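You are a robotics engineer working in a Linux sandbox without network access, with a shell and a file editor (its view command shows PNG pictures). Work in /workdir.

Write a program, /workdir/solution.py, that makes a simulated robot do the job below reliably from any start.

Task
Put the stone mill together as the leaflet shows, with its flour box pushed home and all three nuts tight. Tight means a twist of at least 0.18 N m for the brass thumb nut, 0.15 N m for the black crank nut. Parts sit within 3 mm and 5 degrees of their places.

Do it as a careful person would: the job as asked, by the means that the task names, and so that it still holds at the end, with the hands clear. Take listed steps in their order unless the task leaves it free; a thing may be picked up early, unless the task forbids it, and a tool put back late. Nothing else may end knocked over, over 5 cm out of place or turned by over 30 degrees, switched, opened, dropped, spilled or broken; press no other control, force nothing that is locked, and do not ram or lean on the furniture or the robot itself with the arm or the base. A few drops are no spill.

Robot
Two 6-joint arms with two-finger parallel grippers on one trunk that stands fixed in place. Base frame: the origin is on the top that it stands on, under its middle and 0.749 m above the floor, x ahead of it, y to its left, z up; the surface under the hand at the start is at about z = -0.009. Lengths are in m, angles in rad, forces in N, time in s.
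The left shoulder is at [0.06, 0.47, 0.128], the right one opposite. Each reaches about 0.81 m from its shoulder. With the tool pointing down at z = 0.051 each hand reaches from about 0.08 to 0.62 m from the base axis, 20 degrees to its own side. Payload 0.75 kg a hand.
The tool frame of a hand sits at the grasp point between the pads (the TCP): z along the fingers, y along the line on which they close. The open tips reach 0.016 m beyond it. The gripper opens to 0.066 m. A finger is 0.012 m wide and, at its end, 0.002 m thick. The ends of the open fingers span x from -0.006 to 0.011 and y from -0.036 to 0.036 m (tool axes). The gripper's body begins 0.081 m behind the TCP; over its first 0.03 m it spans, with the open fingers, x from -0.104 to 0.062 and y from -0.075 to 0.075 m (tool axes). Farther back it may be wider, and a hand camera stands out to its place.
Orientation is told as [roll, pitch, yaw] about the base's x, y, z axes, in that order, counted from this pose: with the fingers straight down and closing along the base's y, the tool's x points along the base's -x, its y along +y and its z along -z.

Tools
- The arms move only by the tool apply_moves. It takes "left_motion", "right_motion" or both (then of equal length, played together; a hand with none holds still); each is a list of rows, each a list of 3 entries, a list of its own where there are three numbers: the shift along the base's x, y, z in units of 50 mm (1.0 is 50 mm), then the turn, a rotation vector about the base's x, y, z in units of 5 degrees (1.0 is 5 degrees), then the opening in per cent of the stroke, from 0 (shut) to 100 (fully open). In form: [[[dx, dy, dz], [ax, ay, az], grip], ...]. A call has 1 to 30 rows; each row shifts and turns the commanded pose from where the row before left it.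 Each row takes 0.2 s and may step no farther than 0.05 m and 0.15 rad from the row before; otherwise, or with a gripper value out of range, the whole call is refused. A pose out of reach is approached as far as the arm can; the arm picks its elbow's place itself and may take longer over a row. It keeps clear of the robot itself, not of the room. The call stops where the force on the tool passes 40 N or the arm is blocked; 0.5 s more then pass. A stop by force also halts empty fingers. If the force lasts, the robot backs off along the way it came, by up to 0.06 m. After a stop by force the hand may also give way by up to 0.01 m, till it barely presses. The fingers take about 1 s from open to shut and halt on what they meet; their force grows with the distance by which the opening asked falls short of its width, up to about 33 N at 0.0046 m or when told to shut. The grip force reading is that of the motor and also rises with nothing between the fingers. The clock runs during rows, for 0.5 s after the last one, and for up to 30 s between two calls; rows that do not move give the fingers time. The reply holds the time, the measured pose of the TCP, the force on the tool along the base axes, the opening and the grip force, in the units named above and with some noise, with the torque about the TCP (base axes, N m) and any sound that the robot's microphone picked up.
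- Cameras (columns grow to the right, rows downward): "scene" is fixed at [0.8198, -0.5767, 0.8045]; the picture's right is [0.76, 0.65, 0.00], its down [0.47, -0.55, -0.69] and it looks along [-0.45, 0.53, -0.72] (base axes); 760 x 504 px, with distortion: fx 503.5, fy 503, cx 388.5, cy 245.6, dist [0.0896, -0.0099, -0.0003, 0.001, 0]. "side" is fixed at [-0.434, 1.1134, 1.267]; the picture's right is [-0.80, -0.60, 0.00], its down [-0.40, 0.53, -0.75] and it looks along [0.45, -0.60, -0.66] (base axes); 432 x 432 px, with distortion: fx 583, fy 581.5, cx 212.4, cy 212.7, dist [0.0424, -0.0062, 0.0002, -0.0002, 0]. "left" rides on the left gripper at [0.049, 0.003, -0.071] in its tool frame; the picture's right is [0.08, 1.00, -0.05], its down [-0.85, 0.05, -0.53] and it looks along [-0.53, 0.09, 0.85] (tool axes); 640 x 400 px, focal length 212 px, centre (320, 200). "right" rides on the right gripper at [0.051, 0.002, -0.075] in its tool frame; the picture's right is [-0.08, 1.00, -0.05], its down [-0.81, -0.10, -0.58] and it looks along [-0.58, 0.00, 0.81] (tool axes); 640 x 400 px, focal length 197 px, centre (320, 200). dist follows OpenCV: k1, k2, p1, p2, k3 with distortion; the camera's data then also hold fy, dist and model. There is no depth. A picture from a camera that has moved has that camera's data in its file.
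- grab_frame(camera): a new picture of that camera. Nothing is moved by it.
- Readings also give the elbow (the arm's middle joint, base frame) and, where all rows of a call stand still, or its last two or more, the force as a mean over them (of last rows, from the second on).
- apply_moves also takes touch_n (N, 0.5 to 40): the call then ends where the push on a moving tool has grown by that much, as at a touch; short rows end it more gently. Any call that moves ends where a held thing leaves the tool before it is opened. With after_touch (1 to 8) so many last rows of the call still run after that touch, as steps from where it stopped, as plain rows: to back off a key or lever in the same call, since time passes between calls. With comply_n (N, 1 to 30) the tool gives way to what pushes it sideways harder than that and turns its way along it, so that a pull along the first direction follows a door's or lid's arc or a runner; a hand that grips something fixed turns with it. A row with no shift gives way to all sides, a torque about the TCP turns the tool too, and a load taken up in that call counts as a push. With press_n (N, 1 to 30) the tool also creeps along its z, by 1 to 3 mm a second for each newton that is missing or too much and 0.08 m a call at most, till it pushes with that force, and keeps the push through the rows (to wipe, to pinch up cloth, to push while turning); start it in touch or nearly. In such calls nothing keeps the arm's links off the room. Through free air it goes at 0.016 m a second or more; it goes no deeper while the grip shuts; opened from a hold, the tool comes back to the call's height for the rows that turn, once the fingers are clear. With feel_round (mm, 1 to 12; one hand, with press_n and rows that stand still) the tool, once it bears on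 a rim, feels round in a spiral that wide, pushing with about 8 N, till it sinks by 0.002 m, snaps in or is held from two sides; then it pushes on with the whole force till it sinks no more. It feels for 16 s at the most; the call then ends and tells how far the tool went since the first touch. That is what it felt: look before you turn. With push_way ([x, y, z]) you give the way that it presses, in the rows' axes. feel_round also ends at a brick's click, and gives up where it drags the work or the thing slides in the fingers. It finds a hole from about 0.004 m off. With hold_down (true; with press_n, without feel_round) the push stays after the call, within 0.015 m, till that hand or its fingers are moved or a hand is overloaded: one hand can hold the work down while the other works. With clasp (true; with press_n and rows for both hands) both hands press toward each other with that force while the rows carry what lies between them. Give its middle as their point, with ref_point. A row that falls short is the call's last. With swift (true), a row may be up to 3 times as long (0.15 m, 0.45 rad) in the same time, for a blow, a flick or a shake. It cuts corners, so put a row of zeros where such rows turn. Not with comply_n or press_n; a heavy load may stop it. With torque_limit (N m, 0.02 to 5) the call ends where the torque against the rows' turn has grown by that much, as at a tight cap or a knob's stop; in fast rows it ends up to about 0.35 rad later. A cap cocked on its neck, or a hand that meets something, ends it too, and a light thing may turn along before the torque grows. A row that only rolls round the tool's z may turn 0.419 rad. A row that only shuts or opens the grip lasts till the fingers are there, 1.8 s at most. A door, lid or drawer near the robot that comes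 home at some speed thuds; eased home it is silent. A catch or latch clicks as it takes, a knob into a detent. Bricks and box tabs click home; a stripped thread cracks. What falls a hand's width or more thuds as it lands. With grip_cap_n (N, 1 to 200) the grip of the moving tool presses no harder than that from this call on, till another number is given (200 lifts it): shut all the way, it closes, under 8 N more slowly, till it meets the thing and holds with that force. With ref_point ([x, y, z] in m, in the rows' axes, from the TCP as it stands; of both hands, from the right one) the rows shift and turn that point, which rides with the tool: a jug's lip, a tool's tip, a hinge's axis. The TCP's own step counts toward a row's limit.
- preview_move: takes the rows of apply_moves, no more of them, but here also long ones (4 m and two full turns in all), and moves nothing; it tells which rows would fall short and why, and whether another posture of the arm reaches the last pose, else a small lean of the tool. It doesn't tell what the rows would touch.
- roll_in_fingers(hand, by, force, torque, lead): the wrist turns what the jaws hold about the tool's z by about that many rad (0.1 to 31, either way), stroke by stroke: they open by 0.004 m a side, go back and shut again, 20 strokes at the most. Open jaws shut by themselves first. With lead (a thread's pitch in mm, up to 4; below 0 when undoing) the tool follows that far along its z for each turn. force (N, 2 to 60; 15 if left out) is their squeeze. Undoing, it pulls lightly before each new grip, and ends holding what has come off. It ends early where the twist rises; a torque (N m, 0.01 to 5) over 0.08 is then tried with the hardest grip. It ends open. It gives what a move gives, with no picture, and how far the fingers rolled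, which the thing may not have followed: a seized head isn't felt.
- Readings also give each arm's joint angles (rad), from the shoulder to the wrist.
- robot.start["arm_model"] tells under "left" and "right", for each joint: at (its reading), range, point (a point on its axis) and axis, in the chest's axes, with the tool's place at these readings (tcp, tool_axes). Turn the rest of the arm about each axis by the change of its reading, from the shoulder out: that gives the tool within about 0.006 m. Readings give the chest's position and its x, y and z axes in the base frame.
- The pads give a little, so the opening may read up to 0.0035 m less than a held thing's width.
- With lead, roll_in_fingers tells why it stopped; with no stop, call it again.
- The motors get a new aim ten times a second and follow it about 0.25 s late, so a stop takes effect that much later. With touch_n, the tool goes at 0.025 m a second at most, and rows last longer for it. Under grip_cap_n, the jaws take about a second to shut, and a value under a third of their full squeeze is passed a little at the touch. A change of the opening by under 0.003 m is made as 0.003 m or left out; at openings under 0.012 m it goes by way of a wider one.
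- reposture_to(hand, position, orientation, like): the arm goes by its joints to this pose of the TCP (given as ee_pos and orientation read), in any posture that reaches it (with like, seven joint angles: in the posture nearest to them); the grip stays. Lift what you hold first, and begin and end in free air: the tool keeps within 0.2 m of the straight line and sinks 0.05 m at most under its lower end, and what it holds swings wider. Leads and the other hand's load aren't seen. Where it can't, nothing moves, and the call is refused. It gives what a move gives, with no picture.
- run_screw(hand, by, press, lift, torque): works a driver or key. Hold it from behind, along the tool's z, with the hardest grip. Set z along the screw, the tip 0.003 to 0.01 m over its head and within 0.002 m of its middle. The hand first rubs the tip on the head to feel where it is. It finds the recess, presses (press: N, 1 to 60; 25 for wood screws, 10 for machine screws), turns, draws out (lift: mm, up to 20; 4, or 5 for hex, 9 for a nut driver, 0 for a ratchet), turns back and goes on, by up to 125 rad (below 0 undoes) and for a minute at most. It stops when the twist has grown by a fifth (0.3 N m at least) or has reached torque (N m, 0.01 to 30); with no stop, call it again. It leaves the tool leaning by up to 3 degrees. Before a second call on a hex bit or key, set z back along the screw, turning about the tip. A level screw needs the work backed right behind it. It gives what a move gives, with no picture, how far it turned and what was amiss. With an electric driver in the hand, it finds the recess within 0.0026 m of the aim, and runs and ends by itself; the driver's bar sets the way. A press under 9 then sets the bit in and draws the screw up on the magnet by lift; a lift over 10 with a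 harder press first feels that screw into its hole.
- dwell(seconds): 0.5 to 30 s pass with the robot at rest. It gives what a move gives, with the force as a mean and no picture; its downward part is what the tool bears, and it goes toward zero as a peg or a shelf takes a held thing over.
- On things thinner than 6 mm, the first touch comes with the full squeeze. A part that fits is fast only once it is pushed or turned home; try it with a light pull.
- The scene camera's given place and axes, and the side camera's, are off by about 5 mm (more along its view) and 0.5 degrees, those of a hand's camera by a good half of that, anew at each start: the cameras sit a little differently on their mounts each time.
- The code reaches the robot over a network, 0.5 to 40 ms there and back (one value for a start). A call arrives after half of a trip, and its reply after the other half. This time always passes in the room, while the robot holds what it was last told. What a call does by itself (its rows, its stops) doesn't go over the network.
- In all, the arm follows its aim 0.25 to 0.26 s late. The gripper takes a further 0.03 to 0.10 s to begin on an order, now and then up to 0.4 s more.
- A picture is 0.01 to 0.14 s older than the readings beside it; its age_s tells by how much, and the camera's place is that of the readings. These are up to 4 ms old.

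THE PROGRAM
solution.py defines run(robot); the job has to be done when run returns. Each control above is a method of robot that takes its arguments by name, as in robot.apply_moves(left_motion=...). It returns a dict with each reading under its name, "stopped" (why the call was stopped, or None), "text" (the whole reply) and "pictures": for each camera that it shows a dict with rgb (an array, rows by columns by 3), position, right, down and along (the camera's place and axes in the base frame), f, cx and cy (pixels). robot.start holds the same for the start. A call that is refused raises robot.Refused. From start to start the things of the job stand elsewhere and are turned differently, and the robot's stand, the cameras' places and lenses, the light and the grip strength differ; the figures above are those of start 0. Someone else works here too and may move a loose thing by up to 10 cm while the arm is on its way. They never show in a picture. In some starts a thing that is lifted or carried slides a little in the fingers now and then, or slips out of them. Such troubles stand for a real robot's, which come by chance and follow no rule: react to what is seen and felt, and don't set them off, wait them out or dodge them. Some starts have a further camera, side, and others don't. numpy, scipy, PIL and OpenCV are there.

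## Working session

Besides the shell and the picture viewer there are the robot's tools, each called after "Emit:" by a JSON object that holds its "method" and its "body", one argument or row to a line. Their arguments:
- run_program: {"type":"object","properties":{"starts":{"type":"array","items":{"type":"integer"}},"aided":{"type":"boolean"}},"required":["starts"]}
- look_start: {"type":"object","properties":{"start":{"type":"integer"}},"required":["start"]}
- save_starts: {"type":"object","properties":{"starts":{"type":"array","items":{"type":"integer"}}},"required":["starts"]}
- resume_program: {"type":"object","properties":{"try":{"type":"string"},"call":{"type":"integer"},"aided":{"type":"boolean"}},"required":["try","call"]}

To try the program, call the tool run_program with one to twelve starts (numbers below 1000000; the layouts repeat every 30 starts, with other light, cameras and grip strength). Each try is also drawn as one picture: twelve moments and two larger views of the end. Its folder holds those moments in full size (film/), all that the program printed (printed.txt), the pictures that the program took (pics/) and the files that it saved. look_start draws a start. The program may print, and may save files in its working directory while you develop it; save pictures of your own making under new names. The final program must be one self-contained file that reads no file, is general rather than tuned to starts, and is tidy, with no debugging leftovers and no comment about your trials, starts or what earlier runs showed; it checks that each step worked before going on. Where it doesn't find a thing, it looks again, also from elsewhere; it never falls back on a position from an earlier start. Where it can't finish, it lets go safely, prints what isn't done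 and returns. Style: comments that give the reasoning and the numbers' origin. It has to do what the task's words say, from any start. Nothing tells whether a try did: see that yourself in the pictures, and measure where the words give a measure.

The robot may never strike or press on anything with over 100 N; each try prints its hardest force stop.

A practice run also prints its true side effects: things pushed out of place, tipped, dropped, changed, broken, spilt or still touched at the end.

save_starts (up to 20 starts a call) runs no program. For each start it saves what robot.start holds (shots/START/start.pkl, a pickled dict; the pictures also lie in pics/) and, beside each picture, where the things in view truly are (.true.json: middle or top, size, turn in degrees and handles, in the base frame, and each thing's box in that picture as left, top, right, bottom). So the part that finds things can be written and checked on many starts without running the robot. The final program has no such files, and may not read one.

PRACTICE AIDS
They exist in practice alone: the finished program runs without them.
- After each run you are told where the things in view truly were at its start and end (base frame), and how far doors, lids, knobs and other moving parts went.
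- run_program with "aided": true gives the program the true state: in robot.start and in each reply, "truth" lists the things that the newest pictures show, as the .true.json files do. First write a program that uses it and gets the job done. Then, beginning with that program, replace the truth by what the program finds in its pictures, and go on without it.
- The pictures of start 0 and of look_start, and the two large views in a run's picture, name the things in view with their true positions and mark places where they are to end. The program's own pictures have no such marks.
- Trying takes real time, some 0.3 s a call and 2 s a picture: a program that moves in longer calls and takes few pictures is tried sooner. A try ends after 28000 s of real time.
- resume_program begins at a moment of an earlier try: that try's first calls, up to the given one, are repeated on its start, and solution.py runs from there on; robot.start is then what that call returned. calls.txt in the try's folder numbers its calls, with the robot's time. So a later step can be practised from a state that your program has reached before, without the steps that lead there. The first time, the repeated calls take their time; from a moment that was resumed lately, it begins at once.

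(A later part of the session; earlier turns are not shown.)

```bash
cd /workdir && cat src/a_geometry.py src/b_parts.py
```

```text
import contextlib
import functools
import itertools

import cv2
import numpy as np
from scipy import ndimage
from scipy.optimize import least_squares, linear_sum_assignment
from scipy.sparse.csgraph import dijkstra
from scipy.spatial.transform import Rotation

MM = 0.001
DEG = np.pi / 180
UP = np.array([0.0, 0.0, 1.0])


# ======================================================================================
# Poses (4 x 4 matrices) and solids
# ======================================================================================

def make_pose(axes, origin):
    """This and the next four also work on stacks of poses."""
    pose = np.zeros(np.broadcast_shapes(np.shape(axes)[:-2], np.shape(origin)[:-1]) + (4, 4))
    pose[..., :3, :3], pose[..., :3, 3], pose[..., 3, 3] = axes, origin, 1
    return pose


def shift(x=0.0, y=0.0, z=0.0):
    return make_pose(np.eye(3), np.stack(np.broadcast_arrays(x, y, z), -1))


def turn(axis, angle):
    """Rotation about the x (0), y (1) or z (2) axis."""
    i, j = (axis + 1) % 3, (axis + 2) % 3
    pose = np.tile(np.eye(4), np.shape(angle) + (1, 1))
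    pose[..., i, i] = pose[..., j, j] = np.cos(angle)
    pose[..., j, i], pose[..., i, j] = np.sin(angle), -np.sin(angle)
    return pose


def inverse(pose):
    axes = np.swapaxes(pose[..., :3, :3], -1, -2)
    return make_pose(axes, -(axes @ pose[..., :3, 3:])[..., 0])


def apply(pose, points):
    origin = pose[..., None, :3, 3] if np.ndim(points) > 1 else pose[..., :3, 3]
    return np.asarray(points) @ np.swapaxes(pose[..., :3, :3], -1, -2) + origin


def combinations(*choices):
    """Flat arrays that hold every combination of the choices."""
    return [values.ravel() for values in np.meshgrid(*choices, indexing="ij")]


def nudged(pose, step):
    """The pose shifted by step[:3] and turned about its own origin by step[3:] (base axes)."""
    axes = cv2.Rodrigues(np.array(step[3:], float))[0] @ pose[:3, :3]
    return make_pose(axes, pose[:3, 3] + step[:3])


def step_between(start, end):
    """The step for which nudged(start, step) is end."""
    rotation = Rotation.from_matrix(end[:3, :3] @ start[:3, :3].T).as_rotvec()
    return np.r_[end[:3, 3] - start[:3, 3], rotation]


def heading(pose):
    return np.arctan2(pose[..., 1, 0] - pose[..., 0, 1], pose[..., 0, 0] + pose[..., 1, 1])


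def lean(pose):
    return np.arccos(np.clip(pose[..., 2, 2], -1, 1))


def wrap(angle, period=2 * np.pi):
    return (angle + period / 2) % period - period / 2


def norm(vectors):
    return np.linalg.norm(vectors, axis=-1)


def unit(vectors):
    return vectors / np.maximum(norm(vectors), 1e-12)[..., None]


def outline(circles, sides):
    """Corners of the convex outline round circles (x, y, r), listed anticlockwise."""
    circles = np.array(circles, float)
    if len(circles) == 1:
        arcs = [np.arange(sides) * 2 * np.pi / sides]
    else:
        gap = np.roll(circles, -1, 0) - circles
        leave = np.arctan2(gap[:, 1], gap[:, 0]) - np.arccos(-gap[:, 2] / norm(gap[:, :2]))
        spans = (leave - np.roll(leave, 1)) % (2 * np.pi)
        arcs = [np.linspace(end - span, end, 2 + int(span * sides / 7) if r else 1)
                for end, span, r in zip(leave, spans, circles[:, 2])]
    return np.vstack([[x, y] + r * np.c_[np.cos(a), np.sin(a)]
                      for (x, y, r), a in zip(circles, arcs)])


def disc(radius, x=0.0, y=0.0):
    return [(x, y, radius)]


def oblong(x0, x1, y0, y1, r=0.0):
    return [(x1 - r, y0 + r, r), (x1 - r, y1 - r, r), (x0 + r, y1 - r, r), (x0 + r, y0 + r, r)]


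def square(half, r=0.0):
    return oblong(-half, half, -half, half, r)


class Prism:
    """A convex piece between an outline at z0 and the same (or a top) outline at z1."""

    def __init__(self, circles, z0, z1, top=None, sides=24, frame=np.eye(4)):
        low, high = outline(circles, sides), outline(top or circles, sides)
        n = len(low)
        self.corners = apply(frame, np.r_[np.c_[low, [z0] * n], np.c_[high, [z1] * n]])
        low, high = self.corners[:n], self.corners[n:]
        walls = unit(np.cross(np.roll(low, -1, 0) - low, high - low))
        self.normals = np.vstack([walls, -frame[:3, 2], frame[:3, 2]])
        self.offsets = np.sum(self.normals * np.vstack([low, low[0], high[0]]), 1)
        self.middle = self.corners.mean(0)
        self.radius = norm(self.corners - self.middle).max()
        i, j = np.arange(n), (np.arange(n) + 1) % n
        # One row an edge: its two corners, then its two faces.
        self.edges = np.vstack([np.c_[i, j, i, [n] * n], np.c_[i + n, j + n, i, [n + 1] * n],
                                np.c_[j, j + n, i, j]])

    def distance(self, points):
        """Below 0 inside. Outside: to the farthest face's plane, then along it to the face."""
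        heights = points @ self.normals.T - self.offsets
        face, height = heights.argmax(-1), heights.max(-1)
        cosines = self.normals @ self.normals.T
        sines = np.sqrt(np.maximum(1 - cosines ** 2, 1e-4))
        aside = ((heights - height[..., None] * cosines[face]) / sines[face]).max(-1)
        return np.where(height > 0, np.hypot(height, aside), height)

    def crossing(self, eye, rays):
        """Where the rays enter and leave the piece, as shares of their length."""
        slope = rays @ self.normals.T
        share = (self.offsets - self.normals @ eye) / np.where(slope == 0, 1e-12, slope)
        return (np.where(slope < 0, share, 0).max(1).clip(0, None),
                np.where(slope >= 0, share, 1).min(1).clip(None, 1))


def rod(radius, z0, z1, x=0.0, y=0.0, top=None, **options):
    """An upright cylinder, or a cone if its top has another radius."""
    options.setdefault("sides", 16 if radius < 9 else 24 if radius < 20 else 40)
    return Prism(disc(radius, x, y), z0, z1, top=top and disc(top, x, y), **options)


class Shape:
    """Convex pieces less convex holes, in mm, with points along all edges that can show."""

    def __init__(self, pieces, holes=(), spacing=1.0):
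        self.pieces, self.holes = list(pieces), list(holes)
        self.corners = np.vstack([piece.corners for piece in self.pieces])
        self.low, self.high = self.corners.min(0), self.corners.max(0)
        self.middle = (self.low + self.high) / 2
        self.radius = norm(self.corners - self.middle).max()
        rows = []
        for prism in self.pieces + self.holes:
            a, b = prism.corners[prism.edges[:, 0]], prism.corners[prism.edges[:, 1]]
            count = np.ceil(norm(b - a) / spacing).astype(int).clip(1, None)
            k = np.repeat(np.arange(len(a)), count)
            share = np.concatenate([(np.arange(c) + 0.5) / c for c in count])[:, None]
            rows.append(np.hstack([a[k] + share * (b - a)[k], (b - a)[k] / count[k, None],
                                   prism.normals[prism.edges[k, 2]],
                                   prism.normals[prism.edges[k, 3]]]))
        rows = np.vstack(rows)
        rows = rows[np.abs(self.distance(rows[:, :3])) < 0.05]
        # A small ring round an edge lies half inside the solid where the surface is smooth;
        # such an edge shows only as an outline. Clearly more or less than half is a crease.
        across = np.cross(unit(rows[:, 3:6]), rows[:, 6:9])
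        inside = sum(self.distance(rows[:, :3] + 0.3 * (np.cos(a) * across
                                                        + np.sin(a) * rows[:, 6:9])) < 0
                     for a in (np.arange(12) + 0.5) * np.pi / 6)
        keep = (inside > 0) & (inside < 12)
        self.points, self.tangents, self.face_a, self.face_b = np.hsplit(rows[keep], 4)
        self.crease = np.abs(inside[keep] - 6) >= 2

    def distance(self, points):
        distance = np.min([piece.distance(points) for piece in self.pieces], 0)
        for hole in self.holes:
            distance = np.maximum(distance, -hole.distance(points))
        return distance

    def hides(self, eye, points):
        """Which points have more than 0.7 mm of this solid between them and the eye."""
        rays = points - eye
        hidden = np.zeros(len(points), bool)
        for piece in self.pieces:
            near = np.flatnonzero(~hidden & (norm(np.cross(unit(rays), piece.middle - eye))
                                             < piece.radius))
            enter, leave = piece.crossing(eye, rays[near])
            near, enter, leave = (values[leave > enter] for values in (near, enter, leave))
            if len(near):
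                solid = leave - enter
                for hole in self.holes:
                    start, end = hole.crossing(eye, rays[near])
                    solid -= (np.minimum(end, leave) - np.maximum(start, enter)).clip(0, None)
                hidden[near] = solid * norm(rays[near]) > 0.7
        return hidden


class Body:
    """A shape at a pose; scale is the thing's size over the shape's."""

    def __init__(self, name, shape, pose, scale=1.0):
        self.name, self.shape, self.pose, self.scale = name, shape, pose, scale

    def at(self, pose):
        return Body(self.name, self.shape, pose, self.scale)

    def to_world(self, points):
        return apply(self.pose, np.asarray(points) * self.scale * MM)

    def to_shape(self, points):
        return (points - self.pose[:3, 3]) @ self.pose[:3, :3] / (self.scale * MM)

    @property
    def middle(self):
        return self.to_world(self.shape.middle)

    @property
    def radius(self):
        return self.shape.radius * self.scale * MM

    def distance(self, points):
        return self.shape.distance(self.to_shape(points)) * self.scale * MM

    def hides(self, eye, points):
        return self.shape.hides(self.to_shape(eye), self.to_shape(points))


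# ======================================================================================
# The mill's parts and the leaflet's order
# ======================================================================================
# Sizes are in mm, measured by fitting these solids to close pictures. A mill is some percent
# larger or smaller as a whole; that scale is measured on its base.

# The room that the robot keeps free round its mast, which leans back, and round an arm's foot.
MAST = Shape([rod(52, -10, 45), rod(52, 45, 90, top=35), Prism(oblong(-190, -50, -90, 90), 550, 760),
              rod(35, 0, 530, frame=shift(z=60) @ turn(1, -19 * DEG))], spacing=100)
ARM_FOOT = Shape([Prism(oblong(-180, 100, -100, 100), -10, 12), rod(110, 12, 80),
                  rod(110, 80, 130, top=60), rod(60, 130, 165)], spacing=100)
LEAFLET = Shape([Prism(oblong(-210, 210, -96, 96), 0, 265, top=oblong(-210, 210, 48, 96))],
                spacing=20)  # with its stand
SHEET_FRAME = shift(0, -95, 1.4) @ turn(0, 61.1 * DEG)
SHEET = Shape([Prism(oblong(-210, 210, 0, 300), -2, 0, frame=SHEET_FRAME)], spacing=4)


def bore(radius, z0, z1, x=0.0, y=0.0, top=None):
    return rod(radius, z0 - 0.01, z1 + 0.01, x, y, top)


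def pair(make, radius, z0, z1, y):
    return [make(radius, z0, z1, 0, -y), make(radius, z0, z1, 0, y)]


# The mill's frame: under the middle of the base, the studs along y, the box's opening at -x.
FRONT, DECK, STUD, STUD_TIP = -49.5, 65.5, 56.0, 171.5
BASE = Shape([Prism(oblong(-52.2, 57.1, -76.1, 76.1, 4.5), 49.7, DECK, sides=12),
              Prism(oblong(-55.2, 59.9, -100, 100, 8.3), 0, 7.5, sides=16),
              Prism(oblong(FRONT, 54.8, -73.9, 73.9), 7.5, 49.7),
              *pair(rod, 3.95, DECK, 169.5, STUD), *pair(rod, 3.1, 169.5, STUD_TIP, STUD),
              *pair(rod, 2.65, DECK, DECK + 7, 20.1)],
             [bore(10.3, DECK - 12, DECK), Prism(oblong(FRONT - 0.01, 46, -41.5, 41.5), 7.5, 49.7)],
             spacing=1.5)
KNOB = shift(z=22) @ turn(1, -np.pi / 2)
SHAPES = {
    "box": Shape([Prism(oblong(0, 92, -40, 40), 0, 38.5), Prism(oblong(-8, 0, -47, 47), 0, 40),
                  rod(3, 8, 20, frame=KNOB), rod(8.7, 20, 30.3, frame=KNOB)],
                 [Prism(oblong(4.2, 87.8, -35.8, 35.8), 4.8, 38.51)], spacing=1.5),
    "bush": Shape([rod(9.65, 0, 21.4), rod(9.65, 21.4, 24, top=9.15)],
                  [bore(5.3, 3, 22.4), bore(5.3, 22.4, 24, top=6.75)]),
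    "bed": Shape([rod(29, 0, 16)], [bore(10.55, 0, 16), *pair(bore, 3.25, 0, 16, 20)]),
    "spindle": Shape([rod(4.9, 0, 22), Prism(square(5.2), 22, 43), rod(4.9, 43, 129),
                      Prism(square(3.35), 129, 141), rod(2.8, 141, 148.4)], spacing=0.7),
    "runner": Shape([rod(29, 0, 19)],
                    [Prism(square(5.6), -0.01, 19.01), *pair(bore, 3.65, 0, 19, 13.5)]),
    "casing": Shape([rod(39.8, 0, 44), Prism([(0, -STUD, 12), (0, STUD, 12)], 0, 44)],
                    [bore(33.1, 0, 44), *pair(bore, 4.65, 0, 44, STUD)]),
    "hopper": Shape([rod(37.2, 7.5, 43, top=42), rod(30.1, 0, 7.5)],
                    [bore(35.2, 21.3, 43, top=36.8), rod(16.9, 2.5, 21.3, top=35.2, sides=40),
                     rod(16.9, -0.01, 2.51, sides=40)]),
    "pillar": Shape([rod(9.6, 0, 44)], [bore(5.2, 0, 44)]),
    "bridge": Shape([Prism([(0, -STUD, 11.5), (0, 0, 13.6), (0, STUD, 11.5), (0, 0, 13.6)], 0, 10)],
                    [bore(5.8, 0, 10), *pair(bore, 4.9, 0, 10, STUD)]),
    "thumb nut": Shape([rod(12.7, 4, 15), rod(8.3, 0, 4)], [bore(4.2, 0, 15)]),
    "crank": Shape([Prism([(0, 0, 12), (78, 0, 9)], 0, 12), rod(5.85, 12, 31, 78, top=11.4, sides=24),
                    rod(11.4, 31, 46, 78, top=12), rod(12, 46, 52, 78, top=8)],
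                   [Prism(square(3.7), -0.01, 12.01)]),
    "crank nut": Shape([rod(12.5, 3.5, 15), rod(12.5, 15, 18.5, top=11), rod(7.5, 0, 3.5)],
                       [bore(3.2, 0, 12)]),
    "block": Shape([Prism(square(30, 4), 0, 26, sides=12)], [bore(5.6, 4, 26)], spacing=1.5),
}
# How many equal looks a part has in a full turn; 24 stands for round.
LOOKS = {"box": 1, "crank": 1, "bed": 2, "casing": 2, "bridge": 2, "runner": 2, "spindle": 4,
         "block": 4, "bush": 24, "hopper": 24, "pillar": 24, "thumb nut": 24, "crank nut": 24}
MATERIALS = {"pillar": 1, "crank nut": 1, "bridge": 2, "bed": 3, "runner": 3, "spindle": 3}
STONES = ("bed", "runner")
TURNING = ("spindle", "runner", "crank", "crank nut")
# How else than upright a part can come to lie after a fall, where that makes a difference.
SIDE, HEAD = turn(1, 90 * DEG), turn(1, 180 * DEG)
TOPPLED = {"bush": [SIDE, HEAD], "thumb nut": [SIDE, HEAD], "crank nut": [SIDE, HEAD],
           "pillar": [SIDE], "spindle": [SIDE, turn(1, 78 * DEG), turn(1, 102 * DEG)],
           "hopper": [turn(1, 82 * DEG), HEAD],
           "crank": [turn(0, 88 * DEG), turn(0, -88 * DEG)]}


def laid_down(name, scale, axes=np.eye(4)):
    """A part that is turned like axes and lies on z = 0 with its middle over the origin."""
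    part = Body(name, SHAPES[name], axes, scale)
    lowest = part.to_world(part.shape.corners)[:, 2].min()
    return part.at(shift(*-part.middle[:2], -lowest) @ axes)


def ways_to_lie(name, scale):
    upright = [] if name == "spindle" else [np.eye(4)]  # it stands only in its block
    return [laid_down(name, scale, axes) for axes in upright + TOPPLED.get(name, [])]


class Hold:
    """A way to hold a part: the pads' middle, the width between them, the turns of all that
    about an upright axis (at 0 the fingers close along the part's y), the leans of the wall
    held, and what it costs where the part hangs less steadily from it."""

    def __init__(self, point, width, turns=range(0, 180, 15), slants=(0,), cost=0.0, axis=0.0):
        self.point, self.width, self.turns, self.slants = point, width, turns, slants
        self.cost, self.axis = cost, axis


RELAY_ONLY = 6  # the cost of a hold that is good enough only for shifting a part on the table
BY_KNOB = [Hold((-25, 0, 22), 17.4, [0], range(-45, 46, 15))]
BY_HANDLE = [Hold((0, 0, 39), 23.5, [-15, 0, 15], axis=78)]
HOLDS = {
    "box": [Hold((0, 1.9, 33), 12.2, [90]), Hold((0, -89.9, 32), 4.2, [90], cost=2),
            *(Hold((x, y, 32), 4.2, [0], cost=1) for x in (30, 50) for y in (-37.9, 37.9))],
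    "bush": [Hold((0, 0, 19), 20), Hold((0, 0, 10), 20, cost=RELAY_ONLY)],
    "bed": [Hold((0, 0, 9), 58)],
    "spindle": [Hold((0, 0, 115), 9.8), *(Hold((0, 0, z), 9.8, cost=RELAY_ONLY) for z in (55, 85))],
    "runner": [Hold((0, 0, 11), 58)],
    "casing": [Hold((0, 36.45, 39), 6.7, [90, 270]), Hold((51, 0, 30), 24, [90, 270], cost=1),
               Hold((0, 36.45, 39), 6.7, [65, 115, 245, 295], cost=0.3)],
    "hopper": [Hold((0, 38.4, 33), 4.6, range(0, 360, 15), [-6]),
               Hold((0, 38.9, 39), 5, range(0, 360, 15), [-6], cost=0.5),
               Hold((0, 23.5, 1), 13.2, range(0, 360, 30), cost=RELAY_ONLY)],
    "pillar": [Hold((0, 0, 35), 20)],
    "bridge": [Hold((0, 0, 7), 28, [90]), Hold((28, 0, 7), 25.8, [90, 270], cost=3)],
    "thumb nut": [Hold((0, 0, 10), 26)],
    "crank": [Hold((28, 0, 7.5), 22, [0]), Hold((0, 0, 39), 23.5, cost=RELAY_ONLY, axis=78)],
    "crank nut": [Hold((0, 0, 11), 25)],
}


class Seat:
    """A part's place in the mill's frame. Its gates are the heights at which its foot meets
    something that it has to slide over or into; those above the studs are on the spindle."""

    def __init__(self, name, place, gates, yaw=0.0):
        self.name, self.place, self.gates, self.yaw = name, place, gates, yaw
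        self.screwed = name.endswith("nut")
        self.rest = gates[0] if self.screwed else place[2]  # where it comes to lie by itself


FOOT = 56.5  # of the spindle
SPINDLE_TIP = FOOT + 148.4
SEATS = [Seat("box", (FRONT, 0, 7.5), []), Seat("bush", (0, 0, DECK - 12), [DECK]),
         Seat("bed", (0, 0, DECK), [DECK + 12, DECK + 8]), Seat("spindle", (0, 0, FOOT), [DECK + 12]),
         Seat("runner", (0, 0, DECK + 16), [SPINDLE_TIP, FOOT + 141, FOOT + 129, FOOT + 43]),
         Seat("casing", (0, 0, DECK), [STUD_TIP, 158, DECK + 35]),
         Seat("hopper", (0, 0, DECK + 36.5), [DECK + 44]),
         *(Seat("pillar", (0, y, DECK + 44), [STUD_TIP]) for y in (-STUD, STUD)),
         Seat("bridge", (0, 0, DECK + 88), [SPINDLE_TIP, FOOT + 141, FOOT + 129, STUD_TIP]),
         *(Seat("thumb nut", (0, y, DECK + 98), [STUD_TIP]) for y in (-STUD, STUD)),
         Seat("crank", (0, 0, FOOT + 129), [SPINDLE_TIP, FOOT + 141], -np.pi / 2),
         Seat("crank nut", (0, 0, FOOT + 141), [SPINDLE_TIP])]
LANE = Shape([Prism(oblong(FRONT - 150, FRONT, -58, 58), 0, 60)], spacing=100)
```

```bash
cd /workdir && cat src/c_vision.py src/g_survey.py
```

```text
# ======================================================================================
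# Pictures, and fitting a solid's edges to them
# ======================================================================================

def ramp(values, low, high):
    return np.clip((values - low) / (high - low), 0, 1)


def blur(image, spread):
    return cv2.GaussianBlur(np.float32(image), (0, 0), spread)


class View:
    """A picture with its camera; blockers are solids known to stand in the way."""

    def __init__(self, picture, pose=None, blockers=()):
        self.picture = picture
        axes = np.c_[picture["right"], picture["down"], picture["along"]]
        told = make_pose(Rotation.from_matrix(axes).as_matrix(), picture["position"])
        self.pose = told if pose is None else pose
        self.focal = np.array([picture["f"], picture.get("fy", picture["f"])])
        self.centre = np.array([picture["cx"], picture["cy"]]) - 0.5  # to array indices
        self.lens = picture.get("dist", (0, 0))[:2]
        self.size = np.array(picture["rgb"].shape[1::-1])
        self.blockers = list(blockers)

    @property
    def eye(self):
        return self.pose[:3, 3]

    @property
    @functools.lru_cache(6)  # a few at a time: they are large
    def smooth(self):
        return blur(self.picture["rgb"], 0.6)

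    def project(self, points):
        local = (points - self.eye) @ self.pose[:3, :3]
        flat = local[..., :2] / np.maximum(local[..., 2:], 1e-4)
        r2 = np.sum(flat ** 2, -1, keepdims=True).clip(0, 2)
        return flat * (1 + self.lens[0] * r2 + self.lens[1] * r2 ** 2) * self.focal + self.centre

    def rays(self, pixels):
        flat = bent = (pixels - self.centre) / self.focal
        for _ in range(4):
            r2 = np.sum(flat ** 2, -1, keepdims=True)
            flat = bent / (1 + self.lens[0] * r2 + self.lens[1] * r2 ** 2)
        return unit(np.concatenate([flat, np.ones_like(flat[..., :1])], -1)) @ self.pose[:3, :3].T

    def sample(self, pixels, image=None):
        pixels = np.asarray(pixels, np.float32)
        image = self.smooth if image is None else image
        grid = pixels.reshape(len(pixels), -1, 2)
        values = cv2.remap(image, grid, None, cv2.INTER_LINEAR, borderMode=cv2.BORDER_REPLICATE)
        return values.reshape(pixels.shape[:-1] + image.shape[2:])

    def shows(self, points, others=()):
        pixels = self.project(points)
        shown = np.all((pixels > 3) & (pixels < self.size - 4), 1)
        for body in self.blockers + list(others):
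            aside = norm(np.cross(unit(points - self.eye), body.middle - self.eye))
            near = shown & (aside < body.radius)
            if near.any():
                shown[near] = ~body.hides(self.eye, points[near])
        return shown

    def edges(self, body, others=(), gap=2.0):
        """Points and directions (base frame) of the body's visible edges, some pixels apart."""
        shape = body.shape
        sight = body.to_shape(self.eye) - shape.points
        rim = np.sum(shape.face_a * sight, 1) * np.sum(shape.face_b * sight, 1) < 0
        points = body.to_world(shape.points[shape.crease | rim])
        along = shape.tangents[shape.crease | rim] @ body.pose[:3, :3].T * body.scale * MM
        length = norm(self.project(points + along) - self.project(points)).clip(0, gap)
        keep = np.diff(np.floor(np.cumsum(length) / gap), prepend=0) > 0
        keep[keep] = self.shows(points[keep], [body, *others])
        return points[keep], unit(along[keep])

    def gradients(self):
        """The strength and the direction of the edge at each pixel, both from 0 to 255."""
        gx, gy = (cv2.Sobel(self.smooth, cv2.CV_32F, i, 1 - i, scale=1 / 8) for i in (1, 0))
        xx, xy, yy, light = (cv2.transform(colours, np.ones((1, 3)))
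                             for colours in (gx * gx, gx * gy, gy * gy, self.smooth))
        return (np.uint8(255 * edge_strength(np.sqrt(xx + yy), light / 3)),
                np.uint8(cv2.phase(xx - yy, 2 * xy) * 255 / (2 * np.pi)))

    @property
    @functools.lru_cache(8)
    def edge_maps(self):
        """How clear an edge of each of 12 directions lies within 2 px of each pixel."""
        strength, direction = self.gradients
        shares = np.cos(2 * np.pi * (np.arange(0.5, 256) / 255 - np.arange(12)[:, None] / 12))
        maps = (cv2.multiply(strength, cv2.LUT(direction, share), scale=1 / 255)
                for share in np.uint8(255 * shares.clip(0) ** 4))
        return np.array([cv2.blur(cv2.dilate(edges, None), (3, 3)) for edges in maps])

    def edge_cells(self, points, along):
        """The nearest pixel and the direction's number for points on edges."""
        pixels = self.project(points)
        du, dv = np.moveaxis(self.project(points + 1e-4 * along) - pixels, -1, 0)
        return np.round(pixels).astype(int), np.round(np.arctan2(du, -dv) * 12 / np.pi).astype(int) % 12

    def move_scores(self, points, along, moves):
        """The mean edge map under the points, for each of many small moves of them."""
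        pixels, bins = self.edge_cells(apply(moves, points), along @ inverse(moves)[:, :3, :3])
        u, v = np.moveaxis(pixels.clip(0, self.size - 1), -1, 0)
        return self.edge_maps[bins, v, u].sum(-1) / (255 * max(len(points), 1))

    def shift_scores(self, points, along, reach):
        """The mean edge map under the points, for every shift of the picture up to reach."""
        pixels, bins = self.edge_cells(points, along)
        scores = np.zeros((2 * reach + 1,) * 2, np.float32)
        for (u, v), k in zip(pixels - reach, bins):
            patch = self.edge_maps[k][max(v, 0):v + 2 * reach + 1, max(u, 0):u + 2 * reach + 1]
            scores[max(-v, 0):, max(-u, 0):][:patch.shape[0], :patch.shape[1]] += patch
        return scores / (255 * max(len(points), 1))

    def contrast(self, points, along, reach):
        """The change of colour across edges, every half pixel out to reach on both sides."""
        pixels = self.project(points)
        lengthwise = unit(self.project(points + 1e-4 * along) - pixels)
        across = lengthwise[:, ::-1] * [1, -1]
        offsets = np.arange(-2 * reach - 2, 2 * reach + 3) / 2
        line = pixels[:, None] + offsets[:, None] * across[:, None]
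        colour = sum(self.sample(line + k * lengthwise[:, None]) for k in (-1, 0, 1)) / 3
        change = norm(colour[:, 2:] - colour[:, :-2])
        return offsets[1:-1], across, change, colour[:, 1:-1].mean(2)


def edge_strength(change, brightness):
    """0 to 1; a step of about 5 % of the local brightness a pixel counts half."""
    return change ** 2 / (change ** 2 + (3 + 0.06 * brightness) ** 2)


def match_edges(view, points, along, spread):
    """For each edge point: pixels to the likeliest edge in the picture, its weight, and how
    that distance changes as the point moves."""
    offsets, across, change, brightness = view.contrast(points, along, int(2.5 * spread) + 4)
    before, here, after = change[:, 6:-8], change[:, 7:-7], change[:, 8:-6]
    # Sharpened pictures ring beside a strong edge; such side peaks aren't edges.
    strongest = ndimage.maximum_filter1d(change, 9, axis=1)[:, 7:-7]
    peak = (here >= before) & (here > after) & (here > 0.45 * strongest)
    place = offsets[7:-7] + 0.25 * (before - after) / np.minimum(before + after - 2 * here, -1e-6)
    # A true edge has a calm side; a stone's speckles have none.
    unrest = ndimage.uniform_filter1d(change, 7, axis=1)
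    clear = (here - 1.2 * np.minimum(unrest[:, :-14], unrest[:, 14:])).clip(0)
    weight = peak * edge_strength(clear, brightness[:, 7:-7]) * np.exp(-0.5 * (place / spread) ** 2)
    best = np.arange(len(points)), weight.argmax(1)
    pixels = view.project(points)
    slope = np.stack([np.sum((view.project(points + 1e-5 * axis) - pixels) * across, 1) / 1e-5
                      for axis in np.eye(3)], 1)
    return np.where(weight[best] > 0, place[best], 0), weight[best], slope


class Fit:
    """A fitted pose, the share of the edges that the pictures bear out, and the pictures'
    information (inverse covariance) on a step of that pose."""

    def __init__(self, pose, support=0.0, count=0, information=np.zeros((6, 6))):
        self.pose, self.support, self.count, self.information = pose, support, count, information


def fit_pose(views, bodies, leeway, others=(), spreads=(3, 2, 1.3, 0.8), prior=None, pivot=None):
    """Move bodies (as one) till their edges lie on the pictures'. leeway is the standard
    deviation of three shifts, and of three turns about the pivot, from the first one's prior."""
    start = pose = bodies[0].pose
    prior = start if prior is None else prior
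    freedoms = np.eye(6)
    if pivot is not None:
        freedoms[:3, 3:] = np.cross(prior[:3, 3] - pivot, np.eye(3)).T
    stiffness = freedoms.T @ np.diag(1 / np.maximum(leeway, 1e-6) ** 2) @ freedoms
    for k, spread in enumerate(spreads):
        if k in (0, len(spreads) - 2):  # what is visible changes little on the way
            moved = [body.at(pose @ inverse(start) @ body.pose) for body in bodies]
            seen = []
            for view in views:
                found = [view.edges(body, [*others, *(b for b in moved if b is not body)])
                         for body in moved]
                points, along = (np.vstack(part) for part in zip(*found))
                if len(points):
                    seen.append((view, apply(inverse(pose), points), along @ pose[:3, :3]))
            if sum(len(points) for _, points, _ in seen) < 6:
                return Fit(start)
        for _ in range(3):
            rows = []
            for view, points, along in seen:
                arm = points @ pose[:3, :3].T
                miss, weight, slope = match_edges(view, arm + pose[:3, 3],
                                                  along @ pose[:3, :3].T, spread)
                rows.append(np.c_[miss, weight, slope, np.cross(arm, slope)])
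            rows = np.vstack(rows)
            # Neighbouring points err together, so each counts as being good to 1.5 px only.
            weighted = rows[:, 2:] * rows[:, 1:2] / max(spread, 1.5) ** 2
            information = weighted.T @ rows[:, 2:]
            pull = weighted.T @ rows[:, 0] + stiffness @ step_between(pose, prior)
            pose = nudged(pose, np.linalg.solve(information + stiffness, pull))
    return Fit(pose, rows[:, 1].mean(), len(rows), information)


def search(views, body, poses, reach, slop=0.0, others=()):
    """Slide the body from each pose over the table by up to reach. Gives (score, pose) for the
    best place of each, best first. Each picture may be off by slop, in m at the body."""
    steps = np.linspace(-reach, reach, 2 * int(reach / 0.001) + 1)
    moves = np.transpose(combinations(steps, steps, [0]))
    results = []
    for pose in poses:
        total, weights = np.zeros(len(moves)), 2.0  # a few points alone must not win
        for view in views:
            points, along = view.edges(body.at(pose), others, gap=3.5)
            if len(points) > 5:
                middle = points.mean(0)
                pixels = np.round(view.project(middle + moves) - view.project(middle)).astype(int)
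                play = int(slop * view.focal[0] / norm(middle - view.eye))
                span = min(np.abs(pixels).max() + play, 90)
                scores = ndimage.maximum_filter(view.shift_scores(points, along, span), 2 * play + 1)
                column, row = (pixels + span).clip(0, 2 * span).T
                total += np.sqrt(len(points)) * scores[row, column]
                weights += np.sqrt(len(points))
        results.append((total.max() / weights, shift(*moves[total.argmax()]) @ pose))
    return sorted(results, key=lambda result: -result[0])


def sight_search(view, body, reach):
    """The body's pose that suits a picture whose camera may be turned by some degrees."""
    def swung(pose, step):
        return nudged(shift(*view.eye), step) @ shift(*-view.eye) @ pose

    best, sight = (0.0, body.pose), body.middle - view.eye
    for roll, zoom in itertools.product(np.arange(-6, 7, 2) * DEG, (-0.06, -0.02, 0.02, 0.06)):
        pose = swung(body.pose, np.r_[zoom * sight, roll * unit(sight)])
        for span in (reach, 8):
            points, along = view.edges(body.at(pose), gap=5)
            if len(points) < 20:
                break
            _, score, _, peak = cv2.minMaxLoc(view.shift_scores(points, along, span))
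            seen = view.rays(view.project(points.mean(0)) + peak - span)
            pose = swung(pose, np.r_[0, 0, 0, np.cross(unit(points.mean(0) - view.eye), seen)])
        else:
            best = max(best, (score, pose), key=lambda result: result[0])
    return best[1]


# ======================================================================================
# Finding the leaflet's stand and the loose parts
# ======================================================================================

CELL = 0.003
LAYERS = (0.005, 0.014, 0.026, 0.04, 0.056)  # heights that tell the parts' outlines apart


def spun(body, yaws):
    """Its poses when turned about the vertical through its middle."""
    return shift(*body.middle) @ turn(2, yaws) @ shift(*-body.middle) @ body.pose


def overlap(a, b):
    """Whether two bodies share more room than errors of measurement would explain."""
    apart = norm((a.middle - b.middle)[:2])
    return apart < 0.015 or apart < a.radius + b.radius and any(
        np.mean(one.distance(other.to_world(sparse_points(other.shape))) < 0.001) > 0.25
        for one, other in ((a, b), (b, a)))


def paper_map(view):
    """Where a picture shows white with fine print on it."""
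    white = view.smooth.min(2)
    paper = cv2.morphologyEx(white, cv2.MORPH_CLOSE, np.ones((25, 25)))
    ink = cv2.morphologyEx(white, cv2.MORPH_BLACKHAT, np.ones((7, 7))) > 30
    return np.float32(ramp(paper / np.percentile(white, 99), 0.75, 0.92) * ramp(blur(ink, 7), 0.02, 0.15))


def likely_places(layers, part):
    """Cells, best first, where the layers are full within a part and empty round it."""
    steps = np.arange(-(reach := int((part.radius + 0.014) / CELL)), reach + 1) * CELL
    z, x, y = np.meshgrid(LAYERS, steps, steps, indexing="ij")
    scores, grid = [], table_grid(CELL, 0)
    for yaw in np.arange(0, np.pi, 15 * DEG):
        gap = part.at(turn(2, yaw) @ part.pose).distance(np.stack([x, y, z], -1))
        inside, around = gap < 0.002, (gap > 0.006) & (gap < 0.014)
        kernels = np.float32(inside / inside.sum() - around / around.sum())
        scores.append(sum(cv2.filter2D(layer, -1, kernel) for layer, kernel in zip(layers, kernels)))
    return peaks(np.max(scores, 0) * (norm(grid) < 0.8), 13, 0.05)


def share_places(names, found):
    """From scored guesses, the best parts of these names, each at a place of its own."""
    places, scores, parts = [], np.zeros((len(names), len(found))), {}
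    for score, part in sorted(found, key=lambda item: -item[0]):
        place = next((k for k, other in enumerate(places) if overlap(part, other)), len(places))
        places += [part] * (place == len(places))
        if score > 0.64 and parts.setdefault((part.name, place), part) is part:
            scores[np.equal(names, part.name), place] = score
    chosen = [parts[names[row], place] for row, place
              in zip(*linear_sum_assignment(scores, maximize=True)) if scores[row, place]]
    return [part for part in chosen
            if not any(overlap(part, other) for other in chosen if other.radius > part.radius)]


def lacking(names, parts):
    seen = [part.name for part in parts]
    return sorted({name for name in names if names.count(name) > seen.count(name)})


class Surveyor(MillFinder):
    def fit_leaflet(self, views, poses, spreads):
        """The leaflet, if its sheet's edges suit the pictures near one of the poses."""
        def best(guesses):
            fits = [(fit_pose(views, [Body("sheet", SHEET, pose, scale)],
                              [0.02, 0.02, 0.001, 0, 0, 0.1], self.mill, spreads), scale)
                    for pose, scale in guesses]
            return max(fits, key=lambda found: found[0].support, default=(Fit(np.eye(4)), 1))

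        fit, _ = best((pose, 1) for pose in poses)
        fit, scale = best((fit.pose, scale) for scale in np.arange(0.92, 1.1, 0.025))
        return [Body("leaflet", LEAFLET, fit.pose, scale)] * bool(len(poses) and fit.support > 0.55)

    def leaflet_places(self, views):
        """Poses at which the pictures agree on a printed sheet of its size and lean."""
        grid, maps = table_grid(0.015, self.table), [paper_map(view) for view in views]
        rows, layers = apply(SHEET_FRAME, np.outer([30, 90, 150, 210, 270, 350], [0, 1, 0])) * MM, []
        for row in rows:
            points = (grid + row * UP).reshape(-1, 3)
            shown = np.array([view.shows(points) for view in views])
            paper = [view.sample(view.project(points), image) for view, image in zip(views, maps)]
            layers.append(((shown * paper).sum(0) / (shown.sum(0) + 1)).reshape(grid.shape[:2]))
        everywhere, poses, scores = shift(*grid.reshape(-1, 3).T), [], []
        for trials in (everywhere @ turn(2, yaw * DEG) for yaw in range(0, 360, 6)):
            facing = np.sum(trials[:, :2, 1] * (trials[:, :2, 3] - [0.3, 0]), 1) > 0
            trials, score = trials[facing], 0
            for (row, layer), x in itertools.product(zip(rows, layers), np.linspace(-0.27, 0.27, 7)):
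                cells = (apply(trials, row + [x, 0, 0]) - grid[0, 0])[:, :2] / 0.015
                weight = 1 / 25 if abs(x) < 0.21 and row[2] < 0.265 else -0.5 / 17
                score += weight * ndimage.map_coordinates(layer, cells.T, order=1)
            poses.append(trials[score > 0.15])
            scores.append(score[score > 0.15])
        poses, scores = np.concatenate(poses), np.concatenate(scores)
        ends, places = apply(poses, [[-0.2, 0, 0], [0.2, 0, 0]]), []
        while scores.any() and len(places) < 10:
            places.append(poses[scores.argmax()])
            scores[norm(ends - ends[scores.argmax()]).max(1) < 0.08] = 0
        return places

    def read_table(self, view):
        """For each pixel: how much it looks like each material (warm, black, green, speckled),
        and whether it shows the table's plane rather than something known."""
        u, v = np.meshgrid(*(np.arange(1.5, size, 4) for size in view.size))
        rays = view.rays(np.c_[u.ravel(), v.ravel()])
        points = view.eye + rays * (view.eye[2] - self.table) / np.maximum(-rays[:, 2:], 0.15)
        shown = (view.shows(points, self.things()) & (rays[:, 2] < -0.15)).reshape(u.shape)
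        near = shown & (norm(points - [0.25, 0, 0]) < 0.5).reshape(u.shape)
        # Logarithms of brightness, of red over blue, and of green over both.
        tints = np.log(view.smooth + 20) @ np.float32([[1 / 3, 1, -0.5], [1 / 3, 0, 1], [1 / 3, -1, -0.5]])
        coarse = tints[2::4, 2::4]
        usual = table = np.median(coarse[near] if near.sum() > 100 else coarse.reshape(-1, 3), 0)
        for spread in (24, 12, 8):  # the bare table's own look follows the light and soft shadows
            bare = shown * np.exp(-np.sum(((coarse - table) / [0.3, 0.08, 0.05]) ** 2, 2))
            table = usual + (blur(bare[..., None] * (coarse - usual), spread)
                             / (blur(bare, spread)[..., None] + 0.002))
        bright, warm, green = np.moveaxis(tints - cv2.resize(table, view.size), -1, 0)
        grain = np.sqrt(blur((bright - blur(bright, 2)) ** 2, 1.5))
        shown = cv2.resize(cv2.erode(np.float32(shown), None), view.size)
        materials = [ramp(warm, 0.12, 0.28), ramp(-bright, 0.35, 0.7) * ramp(np.hypot(warm, green), 0.2, 0.1),
                     ramp(green - warm / 2, 0.06, 0.16),
                     ramp(grain, 0.03, 0.07) * ramp(blur(bright, 2), -0.8, -0.5) * ramp(warm, 0.45, 0.3)]
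        return np.float32(np.dstack([*materials, np.ones_like(shown)]) * shown[..., None])

    def carve(self, views):
        """For each material and layer, a map of where all pictures show that material."""
        grid = table_grid(CELL, self.table)
        sums = np.zeros((len(LAYERS), *grid.shape[:2], 5), np.float32)
        for view in views:
            materials = self.read_table(view)
            weight = np.float32(np.minimum(0.3 / norm(grid - view.eye), 1) ** 2)[..., None]
            for layer, height in zip(sums, LAYERS):
                layer += weight * view.sample(view.project(grid + height * UP), materials)
        return np.moveaxis(sums[..., :4] / (sums[..., 4:] + 0.15), -1, 0) ** 2

    def match(self, part, views, reach):
        """Put the part where its edges suit the five nearest pictures; give how well."""
        probes = part.to_world(part.shape.corners[::5])
        views = sorted(views, key=lambda view: -self.sharpness(view, probes).sum()
                       + norm(view.eye - part.middle))[:5]
        looks = 1 if lean(part.pose) > 0.5 else 24 if part.name in STONES else LOOKS[part.name]
        for yaws in (range(0, 360 // looks, 15), [-8, -4, 0, 4, 8] if looks < 24 else [0]):
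            score, part.pose = search(views, part, spun(part, np.radians(yaws)), reach, 0.003,
                                      self.things())[0]
        score -= 0.04 * sum(norm(place - part.middle) < 0.02 for place in self.mirages)
        return 0 if any(overlap(part, other) for other in self.loose) else score

    def identify(self, names, views, toppled=False):
        """Those of the named parts that the pictures show. Each is tried at its likeliest
        places, and whatever is still missing then at the next likeliest."""
        layers, grid, found, parts = self.carve(views), table_grid(CELL, self.table), [], []
        warmth = np.minimum(blur(np.sqrt(layers[0, 1]), 6) - 0.2, 0.2)
        for first, last in ((0, 4), (4, 16)):
            for name in lacking(names, parts):
                models = ways_to_lie(name, self.scale) if toppled else [laid_down(name, self.scale)]
                material, tries = layers[MATERIALS.get(name, 0)], 2 if LOOKS[name] > 2 else 1
                # The stones differ by 3 mm in height, and the runner is the warmer in colour.
                tint = {"bed": -0.3, "runner": 0.3}.get(name, 0)
                for model in models:
                    for index in likely_places(material, model)[first * tries:last * tries]:
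                        part = model.at(shift(*grid[index]) @ model.pose)
                        found.append((self.match(part, views, 0.015) + tint * warmth[index], part))
            parts = share_places(names, found)
        return parts

    def find(self, names, views=(), near=None):
        """Find the named parts, first near a place if one is given, with more and more pictures.
        The last round begins afresh, in case something was moved meanwhile."""
        points, views = table_grid(0.03, self.table + 0.01).reshape(-1, 3), list(views)
        points = points[(norm(points) < 0.73) & (points[:, 0] > -0.13)
                        & (np.min([body.distance(points) for body in self.things()], 0) > 0)]
        rounds = [(points, views, 2, 0.012), (points, views, 2.5, 0.004), (points, [], 4, 0.004)]
        if near is not None:
            rounds.insert(0, (points[np.argsort(norm(points - near))[:80]], views, 2.5, 0.06))
        self.unseen = TALLEST if "block" in names else 0.055
        for wanted, views, times, least in rounds:
            toppled = near is not None or not views
            self.survey(wanted, views, times, least)
            parts = self.identify(names, views, toppled)
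            if len(parts) == len(names):
                self.loose, self.unseen = self.loose + parts, 0.0
                self.doubtful += [part for part in parts if toppled and part.name in TOPPLED]
                return parts
        raise Stuck("this is nowhere to be seen: " + ", ".join(lacking(names, parts)))

    def sharpness(self, view, points):
        """How well a picture shows points: fully from 0.3 m, where a nut is 17 px wide."""
        return view.shows(points, self.things()) * np.minimum(0.3 / norm(points - view.eye), 1) ** 3

    def survey(self, points, views, times, least):
        """Add pictures till the points have each been seen well so many times, or till no
        picture is left that would add the least share of that."""
        need = np.full(len(points), float(times)) - sum(self.sharpness(view, points) for view in views)
        for arm in sorted(self.arms, key=lambda arm: norm(points.mean(0) - arm.shoulder)):
            swing, reach, height, tilt, yaw = combinations(
                np.arange(-1.2, 2.1, 0.3) * arm.mirror, (0.18, 0.3, 0.42, 0.54), (0.2, 0.26),
                (-0.2, 0.3), (-1.3, 0, 1.3))
            joints = arm.solve(shift(*arm.shoulder[:2], self.table) @ turn(2, swing)
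                               @ shift(reach, 0, height) @ turn(1, np.pi - tilt) @ turn(2, yaw))
            joints = joints[slack(joints) > 0.05]
            joints = joints[self.room(arm, joints) > TRAVEL_ROOM]
            trial, gains = View(self.robot.start["pictures"][arm.side]), []
            for tool in arm.forward(joints):
                trial.pose, trial.blockers = tool @ arm.mount, [arm.bodies()[0].at(tool)]
                gains.append(self.sharpness(trial, points))
            own = norm(points - arm.shoulder) < norm(points - self.other(arm).shoulder) + 0.15
            while gains and (gain := (own * np.minimum(need, gains).clip(0)).mean(1) / 2).max() > least:
                self.go_to_best(arm, joints, 0.1 * norm(joints - arm.joints) - gain / gain.max())
                views.append(self.look(arm))
                need -= self.sharpness(views[-1], points) + 0.02
            self.park(arm)
```

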